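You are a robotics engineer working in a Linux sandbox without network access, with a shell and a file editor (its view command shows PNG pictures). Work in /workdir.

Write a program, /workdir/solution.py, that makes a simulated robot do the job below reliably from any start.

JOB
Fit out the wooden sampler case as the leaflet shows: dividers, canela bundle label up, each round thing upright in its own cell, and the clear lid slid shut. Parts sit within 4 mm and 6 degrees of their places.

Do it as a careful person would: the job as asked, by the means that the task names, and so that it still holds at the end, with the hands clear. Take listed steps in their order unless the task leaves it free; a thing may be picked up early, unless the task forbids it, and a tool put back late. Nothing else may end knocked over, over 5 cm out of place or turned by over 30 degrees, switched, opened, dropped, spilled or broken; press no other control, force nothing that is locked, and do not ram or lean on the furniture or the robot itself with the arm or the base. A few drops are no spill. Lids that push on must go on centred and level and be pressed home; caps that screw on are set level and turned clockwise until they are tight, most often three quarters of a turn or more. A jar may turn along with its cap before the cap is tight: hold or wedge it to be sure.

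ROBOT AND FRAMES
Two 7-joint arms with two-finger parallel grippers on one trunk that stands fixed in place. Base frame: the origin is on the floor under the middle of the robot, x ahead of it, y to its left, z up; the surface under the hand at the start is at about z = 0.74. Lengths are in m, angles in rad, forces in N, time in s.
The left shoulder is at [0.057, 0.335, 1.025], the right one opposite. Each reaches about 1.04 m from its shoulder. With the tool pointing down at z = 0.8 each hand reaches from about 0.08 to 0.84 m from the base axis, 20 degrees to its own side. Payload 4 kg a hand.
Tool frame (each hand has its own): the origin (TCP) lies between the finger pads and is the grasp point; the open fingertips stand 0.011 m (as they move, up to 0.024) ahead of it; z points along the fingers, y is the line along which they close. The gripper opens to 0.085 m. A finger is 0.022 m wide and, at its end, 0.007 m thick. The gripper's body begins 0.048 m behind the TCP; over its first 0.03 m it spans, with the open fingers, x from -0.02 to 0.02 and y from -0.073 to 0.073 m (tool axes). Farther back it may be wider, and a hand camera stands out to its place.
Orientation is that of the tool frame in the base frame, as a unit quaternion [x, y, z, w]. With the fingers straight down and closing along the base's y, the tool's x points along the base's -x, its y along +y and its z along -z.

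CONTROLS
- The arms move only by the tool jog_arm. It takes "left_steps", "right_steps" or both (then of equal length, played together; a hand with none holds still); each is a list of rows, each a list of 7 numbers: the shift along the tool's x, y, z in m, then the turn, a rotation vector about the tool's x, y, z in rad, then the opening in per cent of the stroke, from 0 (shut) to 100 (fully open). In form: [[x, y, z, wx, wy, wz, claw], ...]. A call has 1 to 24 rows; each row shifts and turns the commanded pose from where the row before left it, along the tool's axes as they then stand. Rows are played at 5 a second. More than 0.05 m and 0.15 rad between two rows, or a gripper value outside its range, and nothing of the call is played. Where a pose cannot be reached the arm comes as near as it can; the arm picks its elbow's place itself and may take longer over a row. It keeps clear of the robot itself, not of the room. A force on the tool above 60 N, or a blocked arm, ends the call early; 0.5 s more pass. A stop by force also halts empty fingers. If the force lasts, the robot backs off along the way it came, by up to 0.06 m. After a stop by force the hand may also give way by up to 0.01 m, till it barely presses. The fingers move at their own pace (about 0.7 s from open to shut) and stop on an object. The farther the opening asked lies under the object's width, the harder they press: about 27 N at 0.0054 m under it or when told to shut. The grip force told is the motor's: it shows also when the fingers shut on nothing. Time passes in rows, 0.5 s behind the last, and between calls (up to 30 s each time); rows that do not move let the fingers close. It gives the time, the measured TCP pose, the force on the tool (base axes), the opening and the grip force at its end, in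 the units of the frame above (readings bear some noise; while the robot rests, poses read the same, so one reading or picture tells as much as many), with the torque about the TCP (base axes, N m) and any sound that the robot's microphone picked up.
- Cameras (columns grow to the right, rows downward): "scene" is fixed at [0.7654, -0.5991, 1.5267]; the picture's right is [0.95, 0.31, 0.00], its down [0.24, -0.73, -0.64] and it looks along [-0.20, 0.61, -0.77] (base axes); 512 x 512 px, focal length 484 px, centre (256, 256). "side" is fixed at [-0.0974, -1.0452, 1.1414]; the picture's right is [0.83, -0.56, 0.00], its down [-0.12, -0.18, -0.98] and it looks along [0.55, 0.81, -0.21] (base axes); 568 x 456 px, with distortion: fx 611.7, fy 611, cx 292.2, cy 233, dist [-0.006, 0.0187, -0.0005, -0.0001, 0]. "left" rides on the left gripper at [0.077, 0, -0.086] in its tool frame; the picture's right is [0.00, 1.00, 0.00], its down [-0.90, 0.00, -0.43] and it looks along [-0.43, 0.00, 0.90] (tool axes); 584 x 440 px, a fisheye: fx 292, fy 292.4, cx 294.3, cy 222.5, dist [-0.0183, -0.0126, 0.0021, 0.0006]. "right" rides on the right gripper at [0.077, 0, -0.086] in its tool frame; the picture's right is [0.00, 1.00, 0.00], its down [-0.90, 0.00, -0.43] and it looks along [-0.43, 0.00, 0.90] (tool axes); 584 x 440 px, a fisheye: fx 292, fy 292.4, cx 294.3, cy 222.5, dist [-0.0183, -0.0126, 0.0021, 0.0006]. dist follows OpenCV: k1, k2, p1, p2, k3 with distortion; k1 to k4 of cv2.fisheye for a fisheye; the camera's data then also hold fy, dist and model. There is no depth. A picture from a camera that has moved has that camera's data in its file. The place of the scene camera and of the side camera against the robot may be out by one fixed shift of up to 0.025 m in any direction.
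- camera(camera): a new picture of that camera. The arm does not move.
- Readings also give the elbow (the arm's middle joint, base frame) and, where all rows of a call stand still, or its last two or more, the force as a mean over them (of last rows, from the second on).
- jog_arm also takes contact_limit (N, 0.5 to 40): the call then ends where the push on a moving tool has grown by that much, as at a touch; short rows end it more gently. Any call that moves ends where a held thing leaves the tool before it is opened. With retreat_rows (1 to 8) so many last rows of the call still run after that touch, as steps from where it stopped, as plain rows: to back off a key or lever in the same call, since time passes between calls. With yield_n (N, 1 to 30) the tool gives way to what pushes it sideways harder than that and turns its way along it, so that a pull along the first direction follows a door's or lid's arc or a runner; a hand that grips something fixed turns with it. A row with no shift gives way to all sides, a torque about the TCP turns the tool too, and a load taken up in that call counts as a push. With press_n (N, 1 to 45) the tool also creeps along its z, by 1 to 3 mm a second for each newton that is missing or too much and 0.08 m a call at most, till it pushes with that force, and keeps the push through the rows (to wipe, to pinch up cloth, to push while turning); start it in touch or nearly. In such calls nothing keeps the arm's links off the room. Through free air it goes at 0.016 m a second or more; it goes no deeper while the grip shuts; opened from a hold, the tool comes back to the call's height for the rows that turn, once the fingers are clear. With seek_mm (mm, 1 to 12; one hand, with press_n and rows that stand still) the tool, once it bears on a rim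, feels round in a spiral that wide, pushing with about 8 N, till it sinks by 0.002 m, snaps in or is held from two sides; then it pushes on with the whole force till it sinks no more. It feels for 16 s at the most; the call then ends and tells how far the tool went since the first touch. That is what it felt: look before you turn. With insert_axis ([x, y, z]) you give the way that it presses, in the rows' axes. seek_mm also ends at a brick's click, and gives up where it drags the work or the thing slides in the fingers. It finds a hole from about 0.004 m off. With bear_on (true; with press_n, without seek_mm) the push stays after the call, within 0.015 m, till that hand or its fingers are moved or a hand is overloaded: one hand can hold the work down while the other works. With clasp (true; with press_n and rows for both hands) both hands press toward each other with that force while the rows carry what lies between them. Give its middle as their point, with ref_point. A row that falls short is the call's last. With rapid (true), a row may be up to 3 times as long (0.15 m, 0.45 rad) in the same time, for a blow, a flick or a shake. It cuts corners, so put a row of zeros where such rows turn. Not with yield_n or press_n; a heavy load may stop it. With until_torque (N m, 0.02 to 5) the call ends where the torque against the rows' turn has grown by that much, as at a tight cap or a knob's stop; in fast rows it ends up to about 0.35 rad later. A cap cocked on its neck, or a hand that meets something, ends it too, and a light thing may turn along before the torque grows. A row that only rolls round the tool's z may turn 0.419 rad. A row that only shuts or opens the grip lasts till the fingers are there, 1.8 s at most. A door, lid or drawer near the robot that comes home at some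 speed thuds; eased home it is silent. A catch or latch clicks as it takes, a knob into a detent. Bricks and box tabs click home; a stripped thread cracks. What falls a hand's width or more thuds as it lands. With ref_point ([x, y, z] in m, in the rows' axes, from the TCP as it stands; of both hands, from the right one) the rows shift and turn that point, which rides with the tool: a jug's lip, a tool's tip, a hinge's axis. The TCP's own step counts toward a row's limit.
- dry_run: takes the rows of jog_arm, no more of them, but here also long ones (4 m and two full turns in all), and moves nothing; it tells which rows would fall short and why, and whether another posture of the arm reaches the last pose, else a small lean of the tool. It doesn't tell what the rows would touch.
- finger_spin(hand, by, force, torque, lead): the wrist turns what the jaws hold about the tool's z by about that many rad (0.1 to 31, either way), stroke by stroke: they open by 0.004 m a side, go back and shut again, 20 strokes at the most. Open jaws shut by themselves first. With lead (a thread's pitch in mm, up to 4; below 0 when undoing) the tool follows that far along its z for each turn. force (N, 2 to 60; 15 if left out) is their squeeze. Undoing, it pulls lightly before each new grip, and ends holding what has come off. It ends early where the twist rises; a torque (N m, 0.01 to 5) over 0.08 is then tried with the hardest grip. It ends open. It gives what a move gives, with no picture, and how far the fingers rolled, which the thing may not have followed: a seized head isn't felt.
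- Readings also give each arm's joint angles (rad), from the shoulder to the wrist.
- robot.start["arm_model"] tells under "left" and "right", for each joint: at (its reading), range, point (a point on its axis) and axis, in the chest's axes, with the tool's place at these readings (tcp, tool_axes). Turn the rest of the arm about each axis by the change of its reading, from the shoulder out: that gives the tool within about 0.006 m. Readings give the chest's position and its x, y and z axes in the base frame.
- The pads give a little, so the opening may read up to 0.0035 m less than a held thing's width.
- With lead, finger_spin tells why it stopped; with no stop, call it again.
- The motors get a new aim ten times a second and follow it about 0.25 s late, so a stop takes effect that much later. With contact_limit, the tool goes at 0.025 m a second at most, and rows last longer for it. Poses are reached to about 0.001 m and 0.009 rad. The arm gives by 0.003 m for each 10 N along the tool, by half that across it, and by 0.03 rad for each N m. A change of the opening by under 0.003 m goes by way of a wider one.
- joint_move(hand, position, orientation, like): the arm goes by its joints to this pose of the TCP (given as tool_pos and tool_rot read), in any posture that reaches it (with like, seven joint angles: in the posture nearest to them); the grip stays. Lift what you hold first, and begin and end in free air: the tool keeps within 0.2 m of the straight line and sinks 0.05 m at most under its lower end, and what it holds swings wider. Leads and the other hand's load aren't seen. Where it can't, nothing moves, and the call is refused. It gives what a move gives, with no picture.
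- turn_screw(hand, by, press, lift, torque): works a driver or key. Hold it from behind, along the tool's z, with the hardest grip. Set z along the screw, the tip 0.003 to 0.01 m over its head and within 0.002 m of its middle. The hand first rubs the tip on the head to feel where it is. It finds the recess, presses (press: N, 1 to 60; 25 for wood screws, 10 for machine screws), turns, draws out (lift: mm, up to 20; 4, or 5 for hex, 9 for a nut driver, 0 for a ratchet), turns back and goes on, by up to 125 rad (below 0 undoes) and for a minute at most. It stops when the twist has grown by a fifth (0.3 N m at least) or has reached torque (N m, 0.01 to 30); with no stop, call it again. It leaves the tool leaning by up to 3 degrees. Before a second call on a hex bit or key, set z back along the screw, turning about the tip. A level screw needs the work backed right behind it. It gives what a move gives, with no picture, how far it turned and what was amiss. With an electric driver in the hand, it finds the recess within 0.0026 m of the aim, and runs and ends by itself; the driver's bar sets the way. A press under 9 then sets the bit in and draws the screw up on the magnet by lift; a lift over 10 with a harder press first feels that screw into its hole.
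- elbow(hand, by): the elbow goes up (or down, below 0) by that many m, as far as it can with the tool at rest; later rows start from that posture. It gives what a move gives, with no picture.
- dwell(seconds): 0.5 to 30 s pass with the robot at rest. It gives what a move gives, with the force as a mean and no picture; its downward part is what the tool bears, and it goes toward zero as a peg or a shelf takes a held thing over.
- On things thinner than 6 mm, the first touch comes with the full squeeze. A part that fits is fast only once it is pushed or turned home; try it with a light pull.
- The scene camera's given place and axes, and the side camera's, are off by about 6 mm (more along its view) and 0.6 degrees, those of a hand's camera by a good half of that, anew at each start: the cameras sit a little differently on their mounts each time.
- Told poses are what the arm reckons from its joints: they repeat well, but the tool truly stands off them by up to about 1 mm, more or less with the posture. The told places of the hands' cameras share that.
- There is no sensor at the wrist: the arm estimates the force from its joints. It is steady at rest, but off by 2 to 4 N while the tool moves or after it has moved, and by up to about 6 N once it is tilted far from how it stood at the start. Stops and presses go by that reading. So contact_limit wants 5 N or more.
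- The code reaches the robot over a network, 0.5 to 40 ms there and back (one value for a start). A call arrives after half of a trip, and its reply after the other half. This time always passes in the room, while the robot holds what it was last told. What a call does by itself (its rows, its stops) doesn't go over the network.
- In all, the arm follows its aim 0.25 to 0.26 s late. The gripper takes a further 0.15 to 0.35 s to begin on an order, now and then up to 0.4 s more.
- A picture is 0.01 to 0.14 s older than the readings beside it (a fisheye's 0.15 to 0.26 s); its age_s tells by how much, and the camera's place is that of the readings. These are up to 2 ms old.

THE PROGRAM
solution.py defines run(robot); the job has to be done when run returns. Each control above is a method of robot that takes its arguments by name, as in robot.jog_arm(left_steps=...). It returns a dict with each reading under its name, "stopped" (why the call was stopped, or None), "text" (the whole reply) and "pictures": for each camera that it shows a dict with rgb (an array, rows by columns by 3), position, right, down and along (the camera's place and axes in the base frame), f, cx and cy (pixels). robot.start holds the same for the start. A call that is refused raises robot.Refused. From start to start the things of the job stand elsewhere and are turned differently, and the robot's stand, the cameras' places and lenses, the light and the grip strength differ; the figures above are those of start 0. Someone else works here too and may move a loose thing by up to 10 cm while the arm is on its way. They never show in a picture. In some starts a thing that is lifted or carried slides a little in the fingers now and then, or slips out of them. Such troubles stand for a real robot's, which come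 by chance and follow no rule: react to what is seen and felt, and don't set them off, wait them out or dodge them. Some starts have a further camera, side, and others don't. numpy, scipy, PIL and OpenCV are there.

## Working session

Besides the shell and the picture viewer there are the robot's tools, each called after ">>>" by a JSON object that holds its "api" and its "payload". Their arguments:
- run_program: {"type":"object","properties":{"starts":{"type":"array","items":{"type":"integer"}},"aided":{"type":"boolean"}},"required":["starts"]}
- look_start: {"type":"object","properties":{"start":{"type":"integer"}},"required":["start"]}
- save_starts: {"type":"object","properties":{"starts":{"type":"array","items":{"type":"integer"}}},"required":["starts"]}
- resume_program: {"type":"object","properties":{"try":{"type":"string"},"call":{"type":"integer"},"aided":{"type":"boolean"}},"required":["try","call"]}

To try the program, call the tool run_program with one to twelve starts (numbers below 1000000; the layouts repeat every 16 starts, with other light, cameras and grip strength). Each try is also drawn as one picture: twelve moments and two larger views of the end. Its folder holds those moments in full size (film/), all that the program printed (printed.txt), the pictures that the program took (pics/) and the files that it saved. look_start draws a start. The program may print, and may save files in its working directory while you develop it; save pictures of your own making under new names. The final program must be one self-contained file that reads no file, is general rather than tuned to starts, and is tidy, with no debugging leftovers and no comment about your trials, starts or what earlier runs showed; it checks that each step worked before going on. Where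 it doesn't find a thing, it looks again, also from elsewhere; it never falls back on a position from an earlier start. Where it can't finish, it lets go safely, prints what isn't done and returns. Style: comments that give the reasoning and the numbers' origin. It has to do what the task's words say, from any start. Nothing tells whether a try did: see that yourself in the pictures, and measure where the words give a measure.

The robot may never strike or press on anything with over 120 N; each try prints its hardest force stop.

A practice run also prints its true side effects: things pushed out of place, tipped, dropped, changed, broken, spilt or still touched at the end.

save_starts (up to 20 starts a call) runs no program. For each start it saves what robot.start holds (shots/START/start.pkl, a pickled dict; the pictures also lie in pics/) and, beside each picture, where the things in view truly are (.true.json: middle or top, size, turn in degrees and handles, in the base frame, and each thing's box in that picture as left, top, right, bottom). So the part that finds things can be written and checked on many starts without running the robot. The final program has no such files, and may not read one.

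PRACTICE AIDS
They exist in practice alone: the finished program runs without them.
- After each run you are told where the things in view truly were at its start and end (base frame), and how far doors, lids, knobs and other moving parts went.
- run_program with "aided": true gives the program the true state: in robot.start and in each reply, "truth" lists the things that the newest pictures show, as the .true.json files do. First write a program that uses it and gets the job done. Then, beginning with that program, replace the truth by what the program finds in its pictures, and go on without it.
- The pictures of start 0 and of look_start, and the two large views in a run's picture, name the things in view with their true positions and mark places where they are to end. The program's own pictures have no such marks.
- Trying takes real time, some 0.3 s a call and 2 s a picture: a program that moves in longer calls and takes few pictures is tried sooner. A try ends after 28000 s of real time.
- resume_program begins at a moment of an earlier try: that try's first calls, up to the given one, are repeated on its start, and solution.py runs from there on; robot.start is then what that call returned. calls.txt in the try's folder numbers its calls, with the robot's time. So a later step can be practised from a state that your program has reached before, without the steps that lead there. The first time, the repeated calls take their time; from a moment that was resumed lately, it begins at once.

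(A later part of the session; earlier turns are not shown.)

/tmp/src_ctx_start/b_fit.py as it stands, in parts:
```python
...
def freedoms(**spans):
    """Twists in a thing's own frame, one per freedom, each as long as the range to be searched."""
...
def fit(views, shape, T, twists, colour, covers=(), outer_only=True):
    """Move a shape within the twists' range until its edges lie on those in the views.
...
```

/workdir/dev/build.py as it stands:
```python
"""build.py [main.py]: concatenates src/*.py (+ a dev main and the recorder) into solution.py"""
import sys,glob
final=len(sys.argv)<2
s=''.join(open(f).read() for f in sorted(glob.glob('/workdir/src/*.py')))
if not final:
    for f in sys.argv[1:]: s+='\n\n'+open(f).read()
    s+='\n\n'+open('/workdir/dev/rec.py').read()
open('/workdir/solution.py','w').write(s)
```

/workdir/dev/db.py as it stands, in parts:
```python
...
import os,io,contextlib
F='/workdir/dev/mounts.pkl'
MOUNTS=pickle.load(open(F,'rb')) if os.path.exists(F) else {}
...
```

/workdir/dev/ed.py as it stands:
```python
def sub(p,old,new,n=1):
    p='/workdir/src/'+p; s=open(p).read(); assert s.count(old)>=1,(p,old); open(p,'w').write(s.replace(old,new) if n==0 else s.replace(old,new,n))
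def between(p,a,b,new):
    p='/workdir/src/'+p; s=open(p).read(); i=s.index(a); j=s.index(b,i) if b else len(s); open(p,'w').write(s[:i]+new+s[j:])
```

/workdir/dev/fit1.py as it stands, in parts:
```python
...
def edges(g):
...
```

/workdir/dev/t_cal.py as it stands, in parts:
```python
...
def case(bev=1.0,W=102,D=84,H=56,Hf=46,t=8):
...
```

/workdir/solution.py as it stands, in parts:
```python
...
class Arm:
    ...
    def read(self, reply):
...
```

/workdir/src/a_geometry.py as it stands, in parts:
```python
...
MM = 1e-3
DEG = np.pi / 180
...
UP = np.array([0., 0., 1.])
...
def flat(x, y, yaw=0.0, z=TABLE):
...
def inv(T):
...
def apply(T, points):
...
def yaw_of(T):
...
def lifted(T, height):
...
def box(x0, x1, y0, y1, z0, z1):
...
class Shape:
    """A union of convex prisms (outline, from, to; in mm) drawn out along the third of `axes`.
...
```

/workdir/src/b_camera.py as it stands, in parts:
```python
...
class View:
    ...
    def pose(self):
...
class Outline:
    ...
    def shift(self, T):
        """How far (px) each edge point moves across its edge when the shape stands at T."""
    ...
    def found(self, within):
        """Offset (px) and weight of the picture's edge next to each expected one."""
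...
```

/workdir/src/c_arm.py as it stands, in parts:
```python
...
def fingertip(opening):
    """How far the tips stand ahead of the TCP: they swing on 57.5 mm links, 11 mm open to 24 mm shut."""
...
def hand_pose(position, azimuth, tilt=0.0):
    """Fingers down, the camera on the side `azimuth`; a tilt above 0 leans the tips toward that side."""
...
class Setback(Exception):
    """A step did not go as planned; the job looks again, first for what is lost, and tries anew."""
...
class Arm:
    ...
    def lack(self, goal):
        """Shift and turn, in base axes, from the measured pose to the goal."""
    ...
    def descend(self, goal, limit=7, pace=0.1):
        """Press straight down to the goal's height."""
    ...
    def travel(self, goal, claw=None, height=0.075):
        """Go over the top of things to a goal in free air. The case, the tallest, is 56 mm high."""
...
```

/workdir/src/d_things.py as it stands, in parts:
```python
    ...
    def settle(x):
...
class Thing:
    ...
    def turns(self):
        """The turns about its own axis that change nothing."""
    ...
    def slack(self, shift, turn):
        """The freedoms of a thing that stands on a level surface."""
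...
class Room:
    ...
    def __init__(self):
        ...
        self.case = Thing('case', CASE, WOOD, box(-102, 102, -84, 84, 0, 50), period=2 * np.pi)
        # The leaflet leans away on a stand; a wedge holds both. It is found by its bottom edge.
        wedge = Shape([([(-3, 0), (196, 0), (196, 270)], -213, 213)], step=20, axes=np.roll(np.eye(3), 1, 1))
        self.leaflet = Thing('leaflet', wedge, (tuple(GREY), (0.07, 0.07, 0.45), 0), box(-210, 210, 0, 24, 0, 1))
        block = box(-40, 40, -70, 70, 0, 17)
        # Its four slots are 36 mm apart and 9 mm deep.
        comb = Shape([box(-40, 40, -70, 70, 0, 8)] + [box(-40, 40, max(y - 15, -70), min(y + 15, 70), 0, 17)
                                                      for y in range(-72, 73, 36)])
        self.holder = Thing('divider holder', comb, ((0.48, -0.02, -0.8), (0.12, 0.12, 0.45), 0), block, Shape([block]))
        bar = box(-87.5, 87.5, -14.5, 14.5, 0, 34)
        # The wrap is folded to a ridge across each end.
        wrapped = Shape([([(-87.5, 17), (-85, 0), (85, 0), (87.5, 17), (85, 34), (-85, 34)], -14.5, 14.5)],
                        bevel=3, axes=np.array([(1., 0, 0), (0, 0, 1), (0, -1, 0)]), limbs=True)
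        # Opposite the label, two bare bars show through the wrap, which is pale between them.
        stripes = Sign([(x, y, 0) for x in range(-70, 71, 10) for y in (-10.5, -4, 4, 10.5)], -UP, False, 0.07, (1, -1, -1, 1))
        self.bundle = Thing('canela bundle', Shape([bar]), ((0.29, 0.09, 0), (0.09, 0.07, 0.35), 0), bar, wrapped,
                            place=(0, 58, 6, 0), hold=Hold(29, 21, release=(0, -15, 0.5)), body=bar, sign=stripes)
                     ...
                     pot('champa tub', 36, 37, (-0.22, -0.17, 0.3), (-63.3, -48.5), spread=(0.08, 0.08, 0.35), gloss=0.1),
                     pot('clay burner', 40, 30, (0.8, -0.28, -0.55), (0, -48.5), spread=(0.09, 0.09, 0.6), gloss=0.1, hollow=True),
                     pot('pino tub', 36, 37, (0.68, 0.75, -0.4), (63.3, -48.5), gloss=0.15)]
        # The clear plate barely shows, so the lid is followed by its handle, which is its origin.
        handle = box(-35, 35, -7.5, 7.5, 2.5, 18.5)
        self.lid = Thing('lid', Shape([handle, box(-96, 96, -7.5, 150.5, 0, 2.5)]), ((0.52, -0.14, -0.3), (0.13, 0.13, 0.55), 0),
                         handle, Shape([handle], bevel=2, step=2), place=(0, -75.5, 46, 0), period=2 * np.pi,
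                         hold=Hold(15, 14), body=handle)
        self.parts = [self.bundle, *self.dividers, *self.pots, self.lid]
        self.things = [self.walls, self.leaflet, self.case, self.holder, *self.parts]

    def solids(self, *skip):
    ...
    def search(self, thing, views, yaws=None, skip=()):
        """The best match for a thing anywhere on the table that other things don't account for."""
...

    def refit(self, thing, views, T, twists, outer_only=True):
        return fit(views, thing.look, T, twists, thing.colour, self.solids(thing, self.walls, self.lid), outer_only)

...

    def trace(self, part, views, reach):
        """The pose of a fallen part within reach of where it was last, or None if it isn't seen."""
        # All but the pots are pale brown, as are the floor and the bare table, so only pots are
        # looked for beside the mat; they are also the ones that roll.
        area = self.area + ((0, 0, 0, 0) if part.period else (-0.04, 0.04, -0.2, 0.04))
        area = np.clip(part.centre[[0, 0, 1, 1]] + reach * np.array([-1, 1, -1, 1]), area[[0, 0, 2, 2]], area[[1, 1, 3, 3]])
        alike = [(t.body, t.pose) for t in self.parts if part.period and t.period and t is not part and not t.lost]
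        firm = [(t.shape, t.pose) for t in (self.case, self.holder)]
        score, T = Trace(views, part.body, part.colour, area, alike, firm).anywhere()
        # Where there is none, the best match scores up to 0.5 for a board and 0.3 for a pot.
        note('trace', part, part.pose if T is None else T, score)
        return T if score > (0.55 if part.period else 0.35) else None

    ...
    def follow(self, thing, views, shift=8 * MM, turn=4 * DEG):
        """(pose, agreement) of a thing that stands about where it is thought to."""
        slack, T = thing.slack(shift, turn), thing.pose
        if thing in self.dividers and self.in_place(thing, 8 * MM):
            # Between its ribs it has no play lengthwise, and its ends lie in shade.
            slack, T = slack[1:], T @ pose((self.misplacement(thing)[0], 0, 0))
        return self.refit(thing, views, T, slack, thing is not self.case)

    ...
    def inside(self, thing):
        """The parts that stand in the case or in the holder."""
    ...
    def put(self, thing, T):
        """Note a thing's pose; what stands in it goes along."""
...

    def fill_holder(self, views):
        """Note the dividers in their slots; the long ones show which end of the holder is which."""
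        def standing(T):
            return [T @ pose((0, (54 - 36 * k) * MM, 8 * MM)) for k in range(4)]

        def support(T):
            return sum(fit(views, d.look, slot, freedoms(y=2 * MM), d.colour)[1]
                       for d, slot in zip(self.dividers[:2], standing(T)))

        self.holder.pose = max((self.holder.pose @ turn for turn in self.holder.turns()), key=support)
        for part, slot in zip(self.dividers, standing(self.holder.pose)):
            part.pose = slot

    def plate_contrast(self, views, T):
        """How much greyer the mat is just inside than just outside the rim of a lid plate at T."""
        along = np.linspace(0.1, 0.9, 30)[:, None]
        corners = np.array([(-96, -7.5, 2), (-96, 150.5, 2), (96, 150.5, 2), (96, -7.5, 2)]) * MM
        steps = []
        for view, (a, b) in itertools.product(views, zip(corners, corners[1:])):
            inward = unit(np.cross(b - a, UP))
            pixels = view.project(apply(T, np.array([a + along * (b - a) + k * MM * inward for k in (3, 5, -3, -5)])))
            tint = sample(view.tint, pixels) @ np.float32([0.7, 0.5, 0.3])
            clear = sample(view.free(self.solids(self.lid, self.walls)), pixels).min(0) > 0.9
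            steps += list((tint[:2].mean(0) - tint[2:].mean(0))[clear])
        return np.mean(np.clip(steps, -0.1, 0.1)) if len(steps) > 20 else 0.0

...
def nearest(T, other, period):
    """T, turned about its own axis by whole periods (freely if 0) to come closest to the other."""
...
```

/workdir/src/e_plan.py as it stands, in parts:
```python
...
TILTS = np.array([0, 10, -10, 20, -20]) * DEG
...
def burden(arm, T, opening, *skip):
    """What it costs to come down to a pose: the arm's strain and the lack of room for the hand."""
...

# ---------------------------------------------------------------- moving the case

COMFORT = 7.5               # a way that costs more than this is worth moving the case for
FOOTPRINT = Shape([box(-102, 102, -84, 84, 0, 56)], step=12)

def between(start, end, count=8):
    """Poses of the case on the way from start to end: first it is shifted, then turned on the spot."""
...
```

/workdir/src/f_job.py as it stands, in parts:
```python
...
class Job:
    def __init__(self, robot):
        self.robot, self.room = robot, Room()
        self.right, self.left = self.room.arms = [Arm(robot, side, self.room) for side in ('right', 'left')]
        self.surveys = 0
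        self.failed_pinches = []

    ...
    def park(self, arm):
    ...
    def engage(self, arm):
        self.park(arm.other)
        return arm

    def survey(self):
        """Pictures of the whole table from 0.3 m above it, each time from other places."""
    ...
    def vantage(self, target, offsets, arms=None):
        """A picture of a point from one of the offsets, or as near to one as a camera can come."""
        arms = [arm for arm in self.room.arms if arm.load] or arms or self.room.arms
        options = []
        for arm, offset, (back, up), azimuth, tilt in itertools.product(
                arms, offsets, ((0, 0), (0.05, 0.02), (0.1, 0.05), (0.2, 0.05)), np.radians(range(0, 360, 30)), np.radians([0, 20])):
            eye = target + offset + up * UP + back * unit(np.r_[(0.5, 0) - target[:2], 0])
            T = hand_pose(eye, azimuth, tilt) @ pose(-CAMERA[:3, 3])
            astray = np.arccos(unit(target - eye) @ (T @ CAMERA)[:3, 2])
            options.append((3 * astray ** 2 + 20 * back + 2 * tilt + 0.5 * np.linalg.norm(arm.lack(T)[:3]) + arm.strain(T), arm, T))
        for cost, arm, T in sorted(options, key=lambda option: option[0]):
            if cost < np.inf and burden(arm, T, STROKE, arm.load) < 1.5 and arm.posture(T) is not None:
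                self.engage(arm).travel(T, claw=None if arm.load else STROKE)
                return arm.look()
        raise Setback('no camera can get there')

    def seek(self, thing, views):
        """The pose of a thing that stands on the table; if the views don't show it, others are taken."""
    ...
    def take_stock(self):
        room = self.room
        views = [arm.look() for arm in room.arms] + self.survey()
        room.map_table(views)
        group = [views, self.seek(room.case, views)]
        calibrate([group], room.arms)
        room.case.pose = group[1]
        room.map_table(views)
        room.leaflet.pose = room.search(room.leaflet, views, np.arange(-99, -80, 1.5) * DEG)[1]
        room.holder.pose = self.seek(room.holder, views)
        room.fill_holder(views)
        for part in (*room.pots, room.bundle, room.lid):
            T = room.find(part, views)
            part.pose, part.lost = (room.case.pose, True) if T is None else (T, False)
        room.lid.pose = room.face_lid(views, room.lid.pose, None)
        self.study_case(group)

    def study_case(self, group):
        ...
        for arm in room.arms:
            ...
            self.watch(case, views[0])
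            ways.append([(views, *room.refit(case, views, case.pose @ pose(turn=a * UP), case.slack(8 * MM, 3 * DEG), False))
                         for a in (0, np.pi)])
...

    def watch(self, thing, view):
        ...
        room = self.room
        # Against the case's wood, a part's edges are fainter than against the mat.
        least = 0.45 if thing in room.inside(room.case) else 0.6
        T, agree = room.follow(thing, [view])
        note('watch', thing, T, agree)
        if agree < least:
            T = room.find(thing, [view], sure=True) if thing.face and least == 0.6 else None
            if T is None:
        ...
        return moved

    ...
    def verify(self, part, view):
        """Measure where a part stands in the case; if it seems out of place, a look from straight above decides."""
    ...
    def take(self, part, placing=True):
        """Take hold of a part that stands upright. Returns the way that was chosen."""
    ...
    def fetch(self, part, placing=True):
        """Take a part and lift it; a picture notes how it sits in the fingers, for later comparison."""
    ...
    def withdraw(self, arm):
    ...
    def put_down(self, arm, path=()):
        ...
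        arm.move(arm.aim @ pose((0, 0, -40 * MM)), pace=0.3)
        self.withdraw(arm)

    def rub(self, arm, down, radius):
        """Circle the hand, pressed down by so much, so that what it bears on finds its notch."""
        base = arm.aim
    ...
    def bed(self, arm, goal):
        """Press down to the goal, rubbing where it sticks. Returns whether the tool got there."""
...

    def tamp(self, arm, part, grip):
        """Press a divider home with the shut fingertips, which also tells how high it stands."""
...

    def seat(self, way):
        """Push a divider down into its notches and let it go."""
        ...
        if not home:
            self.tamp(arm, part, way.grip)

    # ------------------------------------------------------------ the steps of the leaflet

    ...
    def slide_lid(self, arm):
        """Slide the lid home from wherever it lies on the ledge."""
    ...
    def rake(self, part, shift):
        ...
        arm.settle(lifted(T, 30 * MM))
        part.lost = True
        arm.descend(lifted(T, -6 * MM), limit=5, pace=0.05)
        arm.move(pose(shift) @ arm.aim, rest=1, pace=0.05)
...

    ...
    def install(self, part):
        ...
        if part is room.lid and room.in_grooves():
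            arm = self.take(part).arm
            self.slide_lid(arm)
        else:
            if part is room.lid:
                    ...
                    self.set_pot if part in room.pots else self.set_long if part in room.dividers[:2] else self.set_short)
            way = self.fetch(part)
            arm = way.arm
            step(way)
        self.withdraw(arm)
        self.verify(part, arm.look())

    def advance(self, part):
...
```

```bash
cd /workdir && grep -h bed runs/018*/notes.txt | cut -c1-40; cd dev; python3 calls.py 018_start64 72 84 plain
```

```text
 78 bed      case         3.507 d[  0.0 
 80 bed      case         3.007 d[  0.0 
 82 bed      case         -1.593 d[  0.0
101 bed      case         -0.199 d[  0.0
119 bed      case         0.051 d[  0.0 
216 bed      case         -0.210 d[  0.0
244 bed      case         -0.154 d[  0.0
269 bed      case         0.049 d[  0.0 
347 bed      case         -0.316 d[  0.0
 77 bed      case         3.807 d[  0.0 
 79 bed      case         2.907 d[  0.0 
 81 bed      case         -1.293 d[  0.0
 97 bed      case         0.001 d[  0.0 
113 bed      case         -0.224 d[  0.0
72 jog l 6 t130.9 [604.2  41.3  66. ] az23.77 [ 0.25 -0.06] F [-1.4 -0.3  1.7] w4.1 cmd [-0.  -0.  12.2]  
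73 camera left [([0.604, 0.041, 0.783], 24.0, 0)]
74 jog l 1 t132.6 [604.2  41.3  66. ] az23.77 [ 0.25 -0.06] F [-1.   0.1  1.5] w5.7 cmd [0. 0. 0.]  
75 jog l 22 t137.5 [604.3  41.2  66.2] az23.77 [ 0.25 -0.06] F [-0.7  0.5 -1.5] w5.7 cmd [-0.  0.  0.]  
76 jog l 4 t138.8 [604.5  41.1  83.1] az23.77 [ 0.25 -0.06] F [-2.  -0.1  0.1] w5.7 cmd [  0.    0.  -16.2]  
77 jog l 3 t140.0 [605.8  38.   82.3] az23.77 [ 0.25 -0.06] F [-2.7  2.5  1.1] w0.0 cmd [-0.   3.1 -0.3]  
78 jog l 13 t143.0 [606.1  37.9  57.9] az23.77 [ 0.25 -0.06] F [-2.   0.8  0.4] w0.0 cmd [ 0.   0.  30.9] stopped in row 12 (left hand): the force on the tool changed by as much as was asked; the commanded pose now lies on the row's line, as far along as the tool got 
79 jog l 22 t147.9 [605.5  38.7  57.9] az23.77 [ 0.25 -0.06] F [-2.1  0.9  1.6] w0.0 cmd [-0.  0. -0.]  
80 jog l 6 t149.6 [606.4  36.4  57.4] az23.77 [ 0.41 -0.27] F [-1.8 -0.8  0.1] w0.0 cmd [-0.  -0.   6.5] stopped in row 6 (left hand): the force on the tool changed by as much as was asked; the commanded pose now lies on the row's line, as far along as the tool got 
81 jog l 22 t154.5 [606.8  36.4  58.4] az23.77 [ 0.41 -0.27] F [-1.5  0.9 -1. ] w0.0 cmd [-0.  0. -0.]  
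82 jog l 6 t156.3 [607.3  35.6  52.8] az23.79 [ 0.57 -0.47] F [-1.8  0.6  3.1] w0.0 cmd [-0. -0.  7.]  
83 jog l 7 t158.2 [606.3  36.3  89.6] az23.79 [ 0.41 -0.27] F [-2.2  2.2 -0.4] w0.0 cmd [  0.2   0.3 -38.9]  
84 camera left [([0.604, 0.041, 0.758], 24.0, 0)]
```

```bash
cd /workdir/dev && cat > /tmp/e1.py <<'EOF'
import sys; sys.path.insert(0,'/workdir/dev')
from ed import *
# ---- holder
sub('d_things.py',"block, Shape([block]))","block)")
sub('d_things.py',"""        self.parts = [self.bundle,""","""        self.holder.pose = flat(0, 0)       # out of the way, until it is found and takes the dividers along
        for k, part in enumerate(self.dividers):
            part.pose = self.holder.pose @ pose((0, (54 - 36 * k) * MM, 8 * MM))
        self.parts = [self.bundle,""")
between('d_things.py',"    def refit(self","    def trace(self",'''    def refit(self, thing, views, T, twists, skip=()):
        """(pose, agreement) of a thing near T. Other things, except those to `skip`, may hide its edges."""
        look, colour = thing.look, thing.colour
        if thing is self.holder:
            # Its dark sides are hard to make out, so it is fitted as one with the dividers in it.
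            skip, colour = self.inside(thing), None
            boards = [apply(inv(thing.pose) @ part.pose, part.shape.skin) / MM for part in skip]
            look = Shape([box(-40, 40, -70, 70, 0, 17), *(box(*np.c_[b.min(0), b.max(0)].ravel()) for b in boards)])
        return fit(views, look, T, twists, colour, self.solids(thing, self.walls, self.lid, *skip), thing in self.parts)

    def find(self, thing, views, sure=False):
        """Search the table for a thing that stands on it. Returns its pose or None.

        Close views can be `sure`: they show a fallen pot's outline to differ from a standing one's.
        """
        carried = self.inside(thing)
        score, T = self.search(thing, views, skip=carried)
        if score < 0.25:
            return None
        if thing is self.holder:
            # The dividers hide its ends, which puts the search up to half a slot off; they also tell the ends apart.
            T, agree = max((self.refit(thing, views, T @ turn, freedoms(x=10 * MM, y=22 * MM, yaw=7 * DEG))
                            for turn in thing.turns()), key=lambda found: found[1])
            return T if agree > 0.75 else None
        if thing.pose is not None:
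            T = nearest(T, thing.pose, thing.period and np.pi)
        T, agree = fit(views, thing.look, T, thing.slack(15 * MM, 7 * DEG), thing.colour,
                       self.solids(thing, self.walls, self.lid, *carried))
        return T if agree > (0.65 if sure else 0.3) else None

''')
sub('d_things.py',"""    def refit(self, thing, views, T, twists, skip=()):
        \"\"\"(pose, agreement) of a thing near T. Other things, except those to `skip`, may hide its edges.\"\"\"
        look, colour = thing.look, thing.colour
""","""    def refit(self, thing, views, T, twists):
        \"\"\"(pose, agreement) of a thing near T, whose edges other things may hide.\"\"\"
        look, colour, skip = thing.look, thing.colour, ()
""")
sub('d_things.py',"self.refit(thing, views, T, slack, thing is not self.case)","self.refit(thing, views, T, slack)")
between('d_things.py',"    def fill_holder(self","    def plate_contrast","")
sub('f_job.py',"""        room.holder.pose = self.seek(room.holder, views)
        room.fill_holder(views)
""","""        room.put(room.holder, self.seek(room.holder, views))
""")
sub('f_job.py',"case.slack(8 * MM, 3 * DEG), False))","case.slack(8 * MM, 3 * DEG)))")
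sub('f_job.py',"""        # Against the case's wood, a part's edges are fainter than against the mat.
        least = 0.45 if thing in room.inside(room.case) else 0.6
""","""        # Against the case's wood, a part's edges are fainter than against the mat. The holder, when
        # it stands one slot off, still agrees to 0.6.
        least = 0.45 if thing in room.inside(room.case) else 0.72 if thing is room.holder else 0.6
""")
sub('f_job.py',"if thing.face and least == 0.6 else None","if thing.face and least > 0.5 else None")
# ---- tamp / rake
between('f_job.py',"    def tamp(self","    def seat(self",'''    def reach_over(self, part, point, shift=np.zeros(3)):
        """Bring the shut fingertips 30 mm over a point on a part. Returns the arm and its pose at the touch."""
        arm, T = best_touch(self.room, part, point, shift)
        self.engage(arm).travel(lifted(T, 30 * MM), claw=0)
        arm.settle(lifted(T, 30 * MM))
        return arm, T

    def tamp(self, part):
        """Press a divider home with the shut fingertips, which also tells how high it stands."""
        # The plain one is pressed with the tips 7.5 mm to the front, so that the fingers clear the bundle.
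        aside = -7.5 * MM * self.room.case.pose[:3, 1] * (part is self.room.dividers[0])
        arm, goal = self.reach_over(part, part.pose[:3, 3] + part.height * UP + aside)
        if not self.bed(arm, goal):
            part.pose = lifted(part.pose, -arm.lack(goal)[2] + 1 * MM)
            raise Setback(f'the {part.name} does not go down', lost=part)

''')
sub('f_job.py',"""            self.tamp(arm, part, way.grip)

""","""            self.withdraw(arm)
            self.tamp(part)

""")
sub('f_job.py',"""        self.tamp(arm, part, way.grip)
""","""        self.withdraw(arm)
        self.tamp(part)
""")
between('f_job.py',"        options = []\n        for arm, azimuth, tilt in itertools.product(self.room.arms, np.radians(range(0, 360, 15))","        part.lost = True\n        arm.descend(lifted(T, -6","        arm, T = self.reach_over(part, top, shift)\n")
sub('e_plan.py',"""

# ---------------------------------------------------------------- moving the case
""",'''

def best_touch(room, part, point, shift):
    """(arm, tool pose) for the shut fingertips to bear on a point of a part, and to go on by a shift."""
    options = []
    for arm, azimuth, tilt in itertools.product(room.arms, yaw_of(room.case.pose) + np.radians(range(0, 360, 15)), TILTS):
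        T = hand_pose(point + 11 * MM * abs(np.sin(tilt)) * UP, azimuth, tilt) @ pose((0, 0, -fingertip(0)))
        cost = max(burden(arm, pose(s) @ T, 0, part) for s in (0 * shift, shift))
        options.append((cost + 6 * abs(tilt) + np.linalg.norm(arm.lack(T) * (1, 1, 1, 0.1, 0.1, 0.1)), arm, T))
    cost, arm, T = min(options, key=lambda option: option[0])
    if cost == np.inf:
        raise Setback(f'no hand can get at the {part.name}', lost=part)
    return arm, T


# ---------------------------------------------------------------- moving the case
''')
sub('f_job.py',"""            way = self.fetch(part)
            arm = way.arm
            step(way)
        self.withdraw(arm)
        self.verify(part, arm.look())
""","""            step(self.fetch(part))
        self.withdraw(self.busy)
        self.verify(part, self.busy.look())
""")
sub('f_job.py',"""            arm = self.take(part).arm
            self.slide_lid(arm)
""","""            self.slide_lid(self.take(part).arm)
""")
sub('f_job.py',"""        self.park(arm.other)
        return arm
""","""        self.park(arm.other)
        self.busy = arm
        return arm
""")
sub('f_job.py',"""        self.surveys = 0
""","""        self.busy = self.right      # the arm that is at work
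        self.surveys = 0
""")
EOF
python3 /tmp/e1.py && grep -n "refit\|fill_holder" ../src/*.py *.py | cut -c1-170; cat plan.py
```

```text
../src/d_things.py:236:    def refit(self, thing, views, T, twists):
../src/d_things.py:257:            T, agree = max((self.refit(thing, views, T @ turn, freedoms(x=10 * MM, y=22 * MM, yaw=7 * DEG))
../src/d_things.py:317:        return self.refit(thing, views, T, slack)
../src/f_job.py:87:            ways.append([(views, *room.refit(case, views, case.pose @ pose(turn=a * UP), case.slack(8 * MM, 3 * DEG)))
rooms.py:12:        if th is R.holder: R.fill_holder(V)
from rooms import *
from fake import Fake
import time
for k in map(int,sys.argv[1:]):
    R=fill(Room(),k); f=Fake(ROOMS[k]['start'],G); R.arms=[Arm(f,s,R) for s in('right','left')]
    out=[]; t0=time.time()
    for p in R.parts:
        w=choose(R,p)
        if w is None or w.cost>COMFORT:
            t=time.time(); site=better_site(R,p,w.cost if w else np.inf)
            out.append('[%s %.1f -> %s %.0fs]'%(p.name[:5],w.cost if w else np.inf,None if site is None else np.round([*(site[:2,3]-R.case.pose[:2,3])*100,wrap(yaw_of(site)-yaw_of(R.case.pose))/DEG]).astype(int),time.time()-t))
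            if site is not None:
                path=between(R.case.pose,site)
                for q in in_the_way(R,path):
                    w=choose(R,q,False); a=w.arm; a.load=q; a.grasp=inv(w.grip); q.pose=q.pose@w.turn; old=q.pose; q.pose=free_spot(a,path); a.load=None; out.append('aside %s %.2f'%(q.name[:4],np.linalg.norm((old-q.pose)[:2,3])))
                mid=flat(*site[:2,3],yaw_of(R.case.pose)); turn=wrap(yaw_of(site)-yaw_of(mid)); n=int(np.ceil(abs(turn)/(95*DEG)))
                for T in [mid]+[mid@pose(turn=turn*(i+1)/n*UP) for i in range(n)]:
                    d=best_drag(R,T); out.append('D'+(d[0].side[0] if d else 'XXX')); R.put(R.case,T)
            w=choose(R,p)
        out.append('%s%.1f'%(w.arm.side[0],w.cost) if w else 'XXX')
        p.pose=R.case.pose@p.place
    print(k,' '.join(out),'%.0fs'%(time.time()-t0),flush=True)
```

```bash
cd /workdir/dev && cat > /tmp/e2.py <<'EOF'
import sys; sys.path.insert(0,'/workdir/dev')
from ed import *
sub('d_things.py',"skip, colour = self.inside(thing), None","skip, colour = [part for part in self.inside(thing) if part in self.dividers and not part.lost], None")
sub('d_things.py',"""            T, agree = max((self.refit(thing, views, T @ turn, freedoms(x=10 * MM, y=22 * MM, yaw=7 * DEG))
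                            for turn in thing.turns()), key=lambda found: found[1])
            return T if agree > 0.75 else None
""","""            T, agree = max((self.refit(thing, views, T @ turn @ pose((0, y * MM, 0)), thing.slack(10 * MM, 7 * DEG))
                            for turn in thing.turns() for y in (0, -15, 15)), key=lambda found: found[1])
            return T if agree > 0.55 else None
""")
EOF
python3 /tmp/e2.py; sed -i 's/        if th is R.holder: R.fill_holder(V)//' rooms.py; python3 t_holder.py | awk '{print}' | cut -c1-110
```

```text
015_start51   8 h0.39 n4 |   0.6   0.4  -0.5 0.89 0.56 0.41 0.36 0.55 |   0.7   0.4  -0.5
015_start51  12 h0.39 n4 |   0.2   0.4  -0.4 0.87 0.55 0.34 0.39 0.59 |   0.2   0.5  -0.4
015_start55   9 h0.40 n4 |   0.5   0.9   0.1 0.92 0.56 0.44 0.42 0.58 |   0.6   0.9   0.1
015_start55  14 h0.40 n4 |   0.2   0.4   0.1 0.92 0.57 0.34 0.36 0.57 |   0.2   0.5   0.1
016_start51   8 h0.39 n4 |   0.5   0.5  -0.5 0.89 0.56 0.39 0.36 0.55 |   0.6   0.5  -0.5
016_start51  12 h0.39 n4 |   0.2   0.4  -0.3 0.87 0.54 0.34 0.38 0.60 |   0.2   0.5  -0.3
016_start54   8 h0.40 n4 |   0.3   0.1   0.3 0.87 0.54 0.35 0.24 0.54 |   0.4  -0.1   0.3
016_start54  13 h0.40 n4 |  -0.1   0.1   0.3 0.92 0.56 0.36 0.48 0.75 |  -0.2  -0.0   0.2
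016_start54  92 h0.17 n4 |  -0.4  -0.2   0.3 0.93 0.61 0.24 0.34 0.61 |  -0.3  -0.1   0.3
016_start54  97 h0.14 n4 |  -0.5  -0.4   0.2 0.88 0.59 0.22 0.23 0.52 |  -0.4  -0.3   0.2
016_start54 121 h0.17 n3 |   0.3  -0.4   0.1 0.92 0.46 0.19 0.25 0.47 |   0.4  -0.3   0.1
016_start54 127 h0.14 n3 |   0.3   0.2   0.2 0.90 0.44 0.21 0.21 0.48 |   0.5   0.3   0.2
016_start54 141 h0.17 n2 |   0.5  -0.4   0.1 0.92 0.42 0.33 0.31 0.45 |   0.5  -0.4   0.2
016_start54 146 h0.14 n2 |   0.5  -0.5   0.1 0.90 0.42 0.30 0.35 0.45 |   0.6  -0.5   0.1
016_start55   9 h0.40 n4 |   0.4   1.0  -0.1 0.95 0.57 0.44 0.42 0.61 |   0.5   1.0  -0.0
016_start55  14 h0.40 n4 |   0.1   0.3   0.1 0.93 0.57 0.35 0.38 0.58 |   0.1   0.4   0.1
016_start55  57 h0.17 n4 |   0.1   0.2   0.1 0.92 0.59 0.28 0.27 0.61 |   0.3   0.4   0.1
016_start55  62 h0.13 n4 |   0.1  -0.2   0.3 0.91 0.55 0.21 0.28 0.57 |   0.3   0.0   0.2
016_start60   9 h0.40 n4 |  -0.1   0.4  -0.4 0.84 0.52 0.32 0.28 0.53 |   0.0   0.3  -0.4
016_start60  14 h0.40 n4 |  -0.4  -0.0  -0.4 0.89 0.55 0.34 0.31 0.56 |  -0.3  -0.0  -0.4
016_start60  57 h0.17 n4 |  -0.5  -0.4  -0.3 0.89 0.56 0.13 0.20 0.59 |  -0.4  -0.3  -0.3
016_start60  62 h0.13 n4 |  -0.6  -0.5  -0.2 0.83 0.55 0.32 0.18 0.52 |  -0.5  -0.3  -0.2
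017_start33  16 h0.40 n4 |  -1.0  -0.5  -0.2 0.89 0.55 0.32 0.29 0.55 |  -0.8  -0.5  -0.2
017_start33  52 h0.17 n4 |  -0.2  -0.8  -0.3 0.89 0.57 0.14 0.23 0.58 |  -0.3  -0.6  -0.3
017_start33  57 h0.14 n4 |   0.2  -0.1  -0.1 0.80 0.51 0.20 0.19 0.44 |   0.1   0.2  -0.1
017_start33  64 h0.29 n3 |  -0.1  -0.3  -0.1 0.93 0.45 0.30 0.24 0.52 |  -0.1  -0.1  -0.1
017_start33  68 h0.23 n3 |   0.2  -0.3  -0.1 0.90 0.50 0.26 0.27 0.47 |   0.1  -0.1  -0.1
017_start33  70 h0.23 n3 |  -0.4  -0.2  -0.1 0.87 0.41 0.26 0.25 0.45 |  -0.3   0.1  -0.1
017_start33  72 h0.17 n3 |   0.1   0.0  -0.2 0.87 0.42 0.29 0.24 0.49 |   0.0   0.1  -0.2
017_start33  77 h0.14 n3 |   0.0   0.1  -0.3 0.71 0.41 0.16 0.17 0.42 |  -0.1   0.3  -0.4
017_start36  11 h0.40 n4 |   0.1   0.6   0.1 0.92 0.57 0.36 0.24 0.59 |   0.2   0.5   0.1
017_start36  16 h0.40 n4 |   0.5   0.5   0.1 0.87 0.57 0.40 0.30 0.55 |   0.5   0.5   0.1
017_start36  41 h0.17 n4 |  -0.2  -0.2   0.3 0.90 0.57 0.10 0.21 0.59 |  -0.0  -0.1   0.3
017_start36  46 h0.13 n4 |  -0.1  -0.6   0.3 0.87 0.54 0.17 0.23 0.52 |   0.0  -0.3   0.3
017_start36  61 h0.17 n3 |  -0.2  -0.1   0.1 0.88 0.44 0.33 0.20 0.49 |  -0.1   0.0   0.1
017_start36  66 h0.13 n3 |   0.1  -0.1   0.2 0.75 0.44 0.30 0.32 0.42 |   0.2   0.1   0.1
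017_start36  73 h0.29 n2 |   1.1   0.2  -0.0 0.92 0.47 0.20 0.33 0.27 |       none        
017_start36  75 h0.23 n2 |   0.8  -0.3   0.1 0.95 0.51 0.30 0.31 0.61 |   0.6  -0.3   0.1
017_start39  10 h0.39 n4 |  -0.1   0.4  -0.1 0.91 0.54 0.38 0.32 0.58 |  -0.0   0.4  -0.1
017_start39  15 h0.39 n4 |  -0.3  -0.0   0.1 0.91 0.56 0.29 0.35 0.55 |  -0.3   0.1   0.1
017_start39  52 h0.16 n4 |   0.1  -0.2   0.2 0.89 0.59 0.12 0.20 0.59 |   0.2  -0.0   0.2
017_start39  59 h0.13 n4 |   0.2  -0.2   0.1 0.87 0.56 0.17 0.16 0.50 |   0.4   0.0   0.0
017_start39  74 h0.17 n3 |  -0.1  -0.1   0.0 0.92 0.45 0.30 0.23 0.49 |  -0.0  -0.0   0.0
017_start39  79 h0.13 n3 |   0.2  -0.3   0.2 0.81 0.43 0.29 0.15 0.42 |   0.3  -0.1   0.1
017_start39  87 h0.28 n2 |   0.3  -0.1  -0.1 0.92 0.42 0.43 0.33 0.39 |   0.2   0.2  -0.1
017_start39  91 h0.22 n2 |   0.4  -0.7   0.0 0.94 0.52 0.43 0.33 0.42 |   0.2  -0.5   0.0
018_start64  16 h0.39 n4 |  -0.5  -0.7  -0.2 0.90 0.55 0.35 0.44 0.68 |  -0.5  -0.7  -0.2
018_start64  57 h0.17 n4 |   0.1  -0.5  -0.2 0.91 0.59 0.24 0.27 0.60 |   0.2  -0.3  -0.2
018_start64  64 h0.13 n4 |   0.2  -0.5  -0.1 0.90 0.55 0.24 0.28 0.59 |   0.4  -0.3  -0.1
018_start64  86 h0.17 n3 |  -0.1  -0.3  -0.1 0.91 0.45 0.21 0.24 0.50 |  -0.0  -0.2  -0.1
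018_start64  90 h0.13 n3 |   0.0  -0.7   0.1 0.67 0.45 0.31 0.20 0.40 |   0.1  -0.5  -0.1
018_start64 106 h0.17 n2 |  -0.2  -0.2  -0.1 0.91 0.39 0.34 0.33 0.44 |  -0.1  -0.2  -0.1
018_start64 110 h0.13 n2 |  -0.1  -0.1  -0.2 0.73 0.41 0.29 0.31 0.42 |  -0.1   0.0  -0.1
018_start64 257 h0.17 n1 |  -0.2  -0.2  -0.2 0.91 0.34 0.46 0.48 0.39 |  -0.1  -0.3  -0.2
018_start71   2 h0.36 n4 |   2.0  -0.0   0.1 0.88 0.57 0.33 0.24 0.53 |   2.0  -0.2   0.1
018_start71  11 h0.40 n4 |   1.0   0.4   0.0 0.91 0.55 0.40 0.39 0.59 |   1.1   0.4   0.0
018_start71  16 h0.40 n4 |   0.8  -0.1   0.0 0.94 0.57 0.34 0.35 0.57 |   0.8  -0.0   0.0
018_start71 128 h0.40 n4 |   0.1   0.1   0.1 0.94 0.55 0.42 0.37 0.61 |   0.2   0.1   0.1
018_start71 253 h0.40 n4 |   1.2  -0.1  -0.0 0.91 0.57 0.44 0.40 0.57 |   1.2  -0.1  -0.0
018_start71 258 h0.40 n4 |   0.7   0.0   0.1 0.95 0.58 0.36 0.40 0.64 |   0.7   0.1   0.1
018_start76  12 h0.40 n4 |  -0.6  -0.0  -0.6 0.91 0.56 0.37 0.27 0.58 |  -0.5  -0.1  -0.6
018_start76  17 h0.40 n4 |  -0.0   0.4  -0.5 0.95 0.59 0.39 0.33 0.60 |   0.0   0.4  -0.5
018_start76  56 h0.17 n4 |  -0.5  -0.1  -0.4 0.94 0.59 0.37 0.26 0.62 |  -0.4   0.1  -0.4
018_start76  60 h0.13 n4 |  -0.3  -0.3  -0.2 0.89 0.59 0.32 0.24 0.52 |  -0.2   0.1  -0.3
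018_start76  85 h0.17 n3 |  -0.6  -0.3  -0.4 0.93 0.46 0.32 0.22 0.50 |  -0.5  -0.2  -0.4
018_start76  89 h0.13 n3 |  -0.6  -0.0  -0.3 0.70 0.44 0.29 0.17 0.39 |  -0.5   0.1  -0.2
018_start76 102 h0.17 n2 |  -0.5   0.1  -0.4 0.93 0.40 0.37 0.34 0.43 |  -0.5   0.1  -0.4
018_start76 106 h0.13 n2 |  -0.7   0.2  -0.5 0.93 0.42 0.35 0.34 0.50 |  -0.7   0.3  -0.5
019_start64  17 h0.39 n4 |  -0.5  -0.3  -0.3 0.91 0.56 0.40 0.45 0.69 |  -0.5  -0.4  -0.3
019_start64  55 h0.17 n4 |   0.1  -0.5  -0.3 0.92 0.59 0.17 0.28 0.61 |   0.2  -0.3  -0.3
019_start64  59 h0.13 n4 |   0.1  -0.6  -0.3 0.88 0.56 0.24 0.30 0.55 |   0.2  -0.3  -0.3
019_start76  12 h0.40 n4 |  -0.3   0.2  -0.5 0.92 0.57 0.37 0.29 0.59 |  -0.2   0.2  -0.5
019_start76  17 h0.40 n4 |  -0.2   0.3  -0.5 0.94 0.58 0.38 0.33 0.60 |  -0.2   0.4  -0.5
019_start76  60 h0.17 n4 |  -0.7  -0.3  -0.4 0.93 0.59 0.23 0.26 0.62 |  -0.6  -0.1  -0.4
019_start76  63 h0.29 n4 |   0.1   0.3  -0.5 0.90 0.57 0.33 0.23 0.74 |  -0.0   0.3  -0.5
019_start76  65 h0.17 n4 |  -0.7  -0.2  -0.3 0.92 0.53 0.24 0.21 0.57 |  -0.5  -0.1  -0.4
019_start76  68 h0.29 n4 |   0.6   0.1  -0.4 0.94 0.62 0.36 0.35 0.86 |   0.5   0.1  -0.4
019_start76  70 h0.17 n4 |  -0.7  -0.7  -0.3 0.90 0.59 0.24 0.25 0.61 |  -0.6  -0.4  -0.4
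019_start76  73 h0.29 n4 |   0.5   0.1  -0.5 0.95 0.57 0.24 0.31 0.62 |   0.5   0.1  -0.5
```

```bash
cd /workdir && python3 dev/build.py dev/notes.py && python3 -c "import ast;ast.parse(open('solution.py').read())"
```

```text
(no output)
```

>>> {"api": "run_program", "payload": {"starts": [64,76], "aided": true}}

```text
start 64: the program ran to its end; ended at 506 s after 292 calls; force stops 0; side effects: none; picture: runs/020_start64/film.png
truly, at the start (base frame, m): wooden sampler case middle [0.62, 0.006, 0.768], turned 24.0 degrees; plain long divider middle [0.706, 0.334, 0.76], turned -83.0 degrees; slotted long divider middle [0.67, 0.33, 0.76], turned -83.0 degrees; short divider middle [0.634, 0.326, 0.76], turned -83.0 degrees; short divider middle [0.598, 0.322, 0.76], turned -83.0 degrees; copal resin tin middle [0.511, 0.448, 0.756], turned 83.0 degrees; mirra resin tin middle [0.421, 0.231, 0.756], turned -120.0 degrees; rosa resin tin middle [0.437, 0.092, 0.756], turned -15.0 degrees; champa cone tub middle [0.539, 0.172, 0.758], turned -95.0 degrees; clay cone burner middle [0.484, 0.339, 0.755], turned 93.0 degrees; pino cone tub middle [0.776, 0.377, 0.758], turned 115.0 degrees; canela bar bundle middle [0.761, -0.205, 0.757], turned -86.0 degrees; clear sliding lid middle [0.531, -0.276, 0.749], turned 123.0 degrees; divider holder middle [0.652, 0.328, 0.748], turned -83.0 degrees
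truly, at the end (base frame, m): wooden sampler case middle [0.62, 0.004, 0.768], turned 24.0 degrees; plain long divider middle [0.605, 0.038, 0.758], turned 24.0 degrees; slotted long divider middle [0.628, -0.015, 0.758], turned 24.0 degrees; short divider middle [0.599, -0.027, 0.758], turned -67.0 degrees; short divider middle [0.657, -0.002, 0.758], turned -66.0 degrees; copal resin tin middle [0.558, -0.014, 0.762], turned 51.0 degrees; mirra resin tin middle [0.617, 0.011, 0.762], turned -133.0 degrees; rosa resin tin middle [0.675, 0.037, 0.762], turned 0.0 degrees; champa cone tub middle [0.583, -0.065, 0.764], turned 176.0 degrees; clay cone burner middle [0.639, -0.04, 0.761], turned 58.0 degrees; pino cone tub middle [0.696, -0.014, 0.764], turned 87.0 degrees; canela bar bundle middle [0.596, 0.057, 0.763], turned -66.0 degrees; clear sliding lid middle [0.622, 0.0, 0.795], turned 24.0 degrees; rosa bar bundle middle [0.513, -0.687, 0.753], turned -90.0 degrees; pino bar bundle middle [0.513, -0.753, 0.753], turned -90.0 degrees; divider holder middle [0.652, 0.328, 0.748], turned -83.0 degrees
case [[0.91, 0.64], [0.99, 0.72]]
misfit 0.058
The case is fitted out and shut.
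calls 293 t 505.9

start 76: the program ran to its end; ended at 584 s after 333 calls; force stops 0; side effects: none; picture: runs/020_start76/film.png
truly, at the start (base frame, m): wooden sampler case middle [0.613, -0.014, 0.768], turned 93.0 degrees; plain long divider middle [0.643, 0.303, 0.76], turned -89.0 degrees; slotted long divider middle [0.607, 0.302, 0.76], turned -89.0 degrees; short divider middle [0.571, 0.302, 0.76], turned -89.0 degrees; short divider middle [0.535, 0.302, 0.76], turned -89.0 degrees; copal resin tin middle [0.435, 0.315, 0.756], turned -47.0 degrees; mirra resin tin middle [0.523, 0.405, 0.756], turned 116.0 degrees; rosa resin tin middle [0.423, -0.008, 0.756], turned -33.0 degrees; champa cone tub middle [0.606, 0.158, 0.758], turned -71.0 degrees; clay cone burner middle [0.499, 0.188, 0.755], turned 15.0 degrees; pino cone tub middle [0.357, 0.107, 0.758], turned -45.0 degrees; canela bar bundle middle [0.653, -0.304, 0.757], turned -17.0 degrees; clear sliding lid middle [0.481, -0.32, 0.749], turned -70.0 degrees; divider holder middle [0.589, 0.302, 0.748], turned -89.0 degrees
truly, at the end (base frame, m): wooden sampler case middle [0.575, -0.015, 0.768], turned 3.0 degrees; plain long divider middle [0.573, 0.022, 0.758], turned -177.0 degrees; slotted long divider middle [0.575, -0.035, 0.758], turned -177.0 degrees; short divider middle [0.544, -0.036, 0.758], turned -87.0 degrees; short divider middle [0.607, -0.033, 0.758], turned -87.0 degrees; copal resin tin middle [0.512, -0.011, 0.762], turned 175.0 degrees; mirra resin tin middle [0.574, -0.006, 0.762], turned -53.0 degrees; rosa resin tin middle [0.638, -0.004, 0.762], turned -131.0 degrees; champa cone tub middle [0.517, -0.068, 0.764], turned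 -149.0 degrees; clay cone burner middle [0.579, -0.064, 0.761], turned -86.0 degrees; pino cone tub middle [0.64, -0.059, 0.764], turned -153.0 degrees; canela bar bundle middle [0.57, 0.042, 0.763], turned -87.0 degrees; clear sliding lid middle [0.575, -0.019, 0.795], turned 3.0 degrees; rosa bar bundle middle [0.463, -0.737, 0.753], turned -90.0 degrees; divider holder middle [0.589, 0.302, 0.748], turned -89.0 degrees; pino bar bundle middle [0.463, -0.803, 0.753], turned -90.0 degrees
case [[1.0, 0.71], [1.0, 0.71]]
misfit 0.034
lid None site [ 0.58 -0.01  2.53]
The case is fitted out and shut.
calls 334 t 584.2
```

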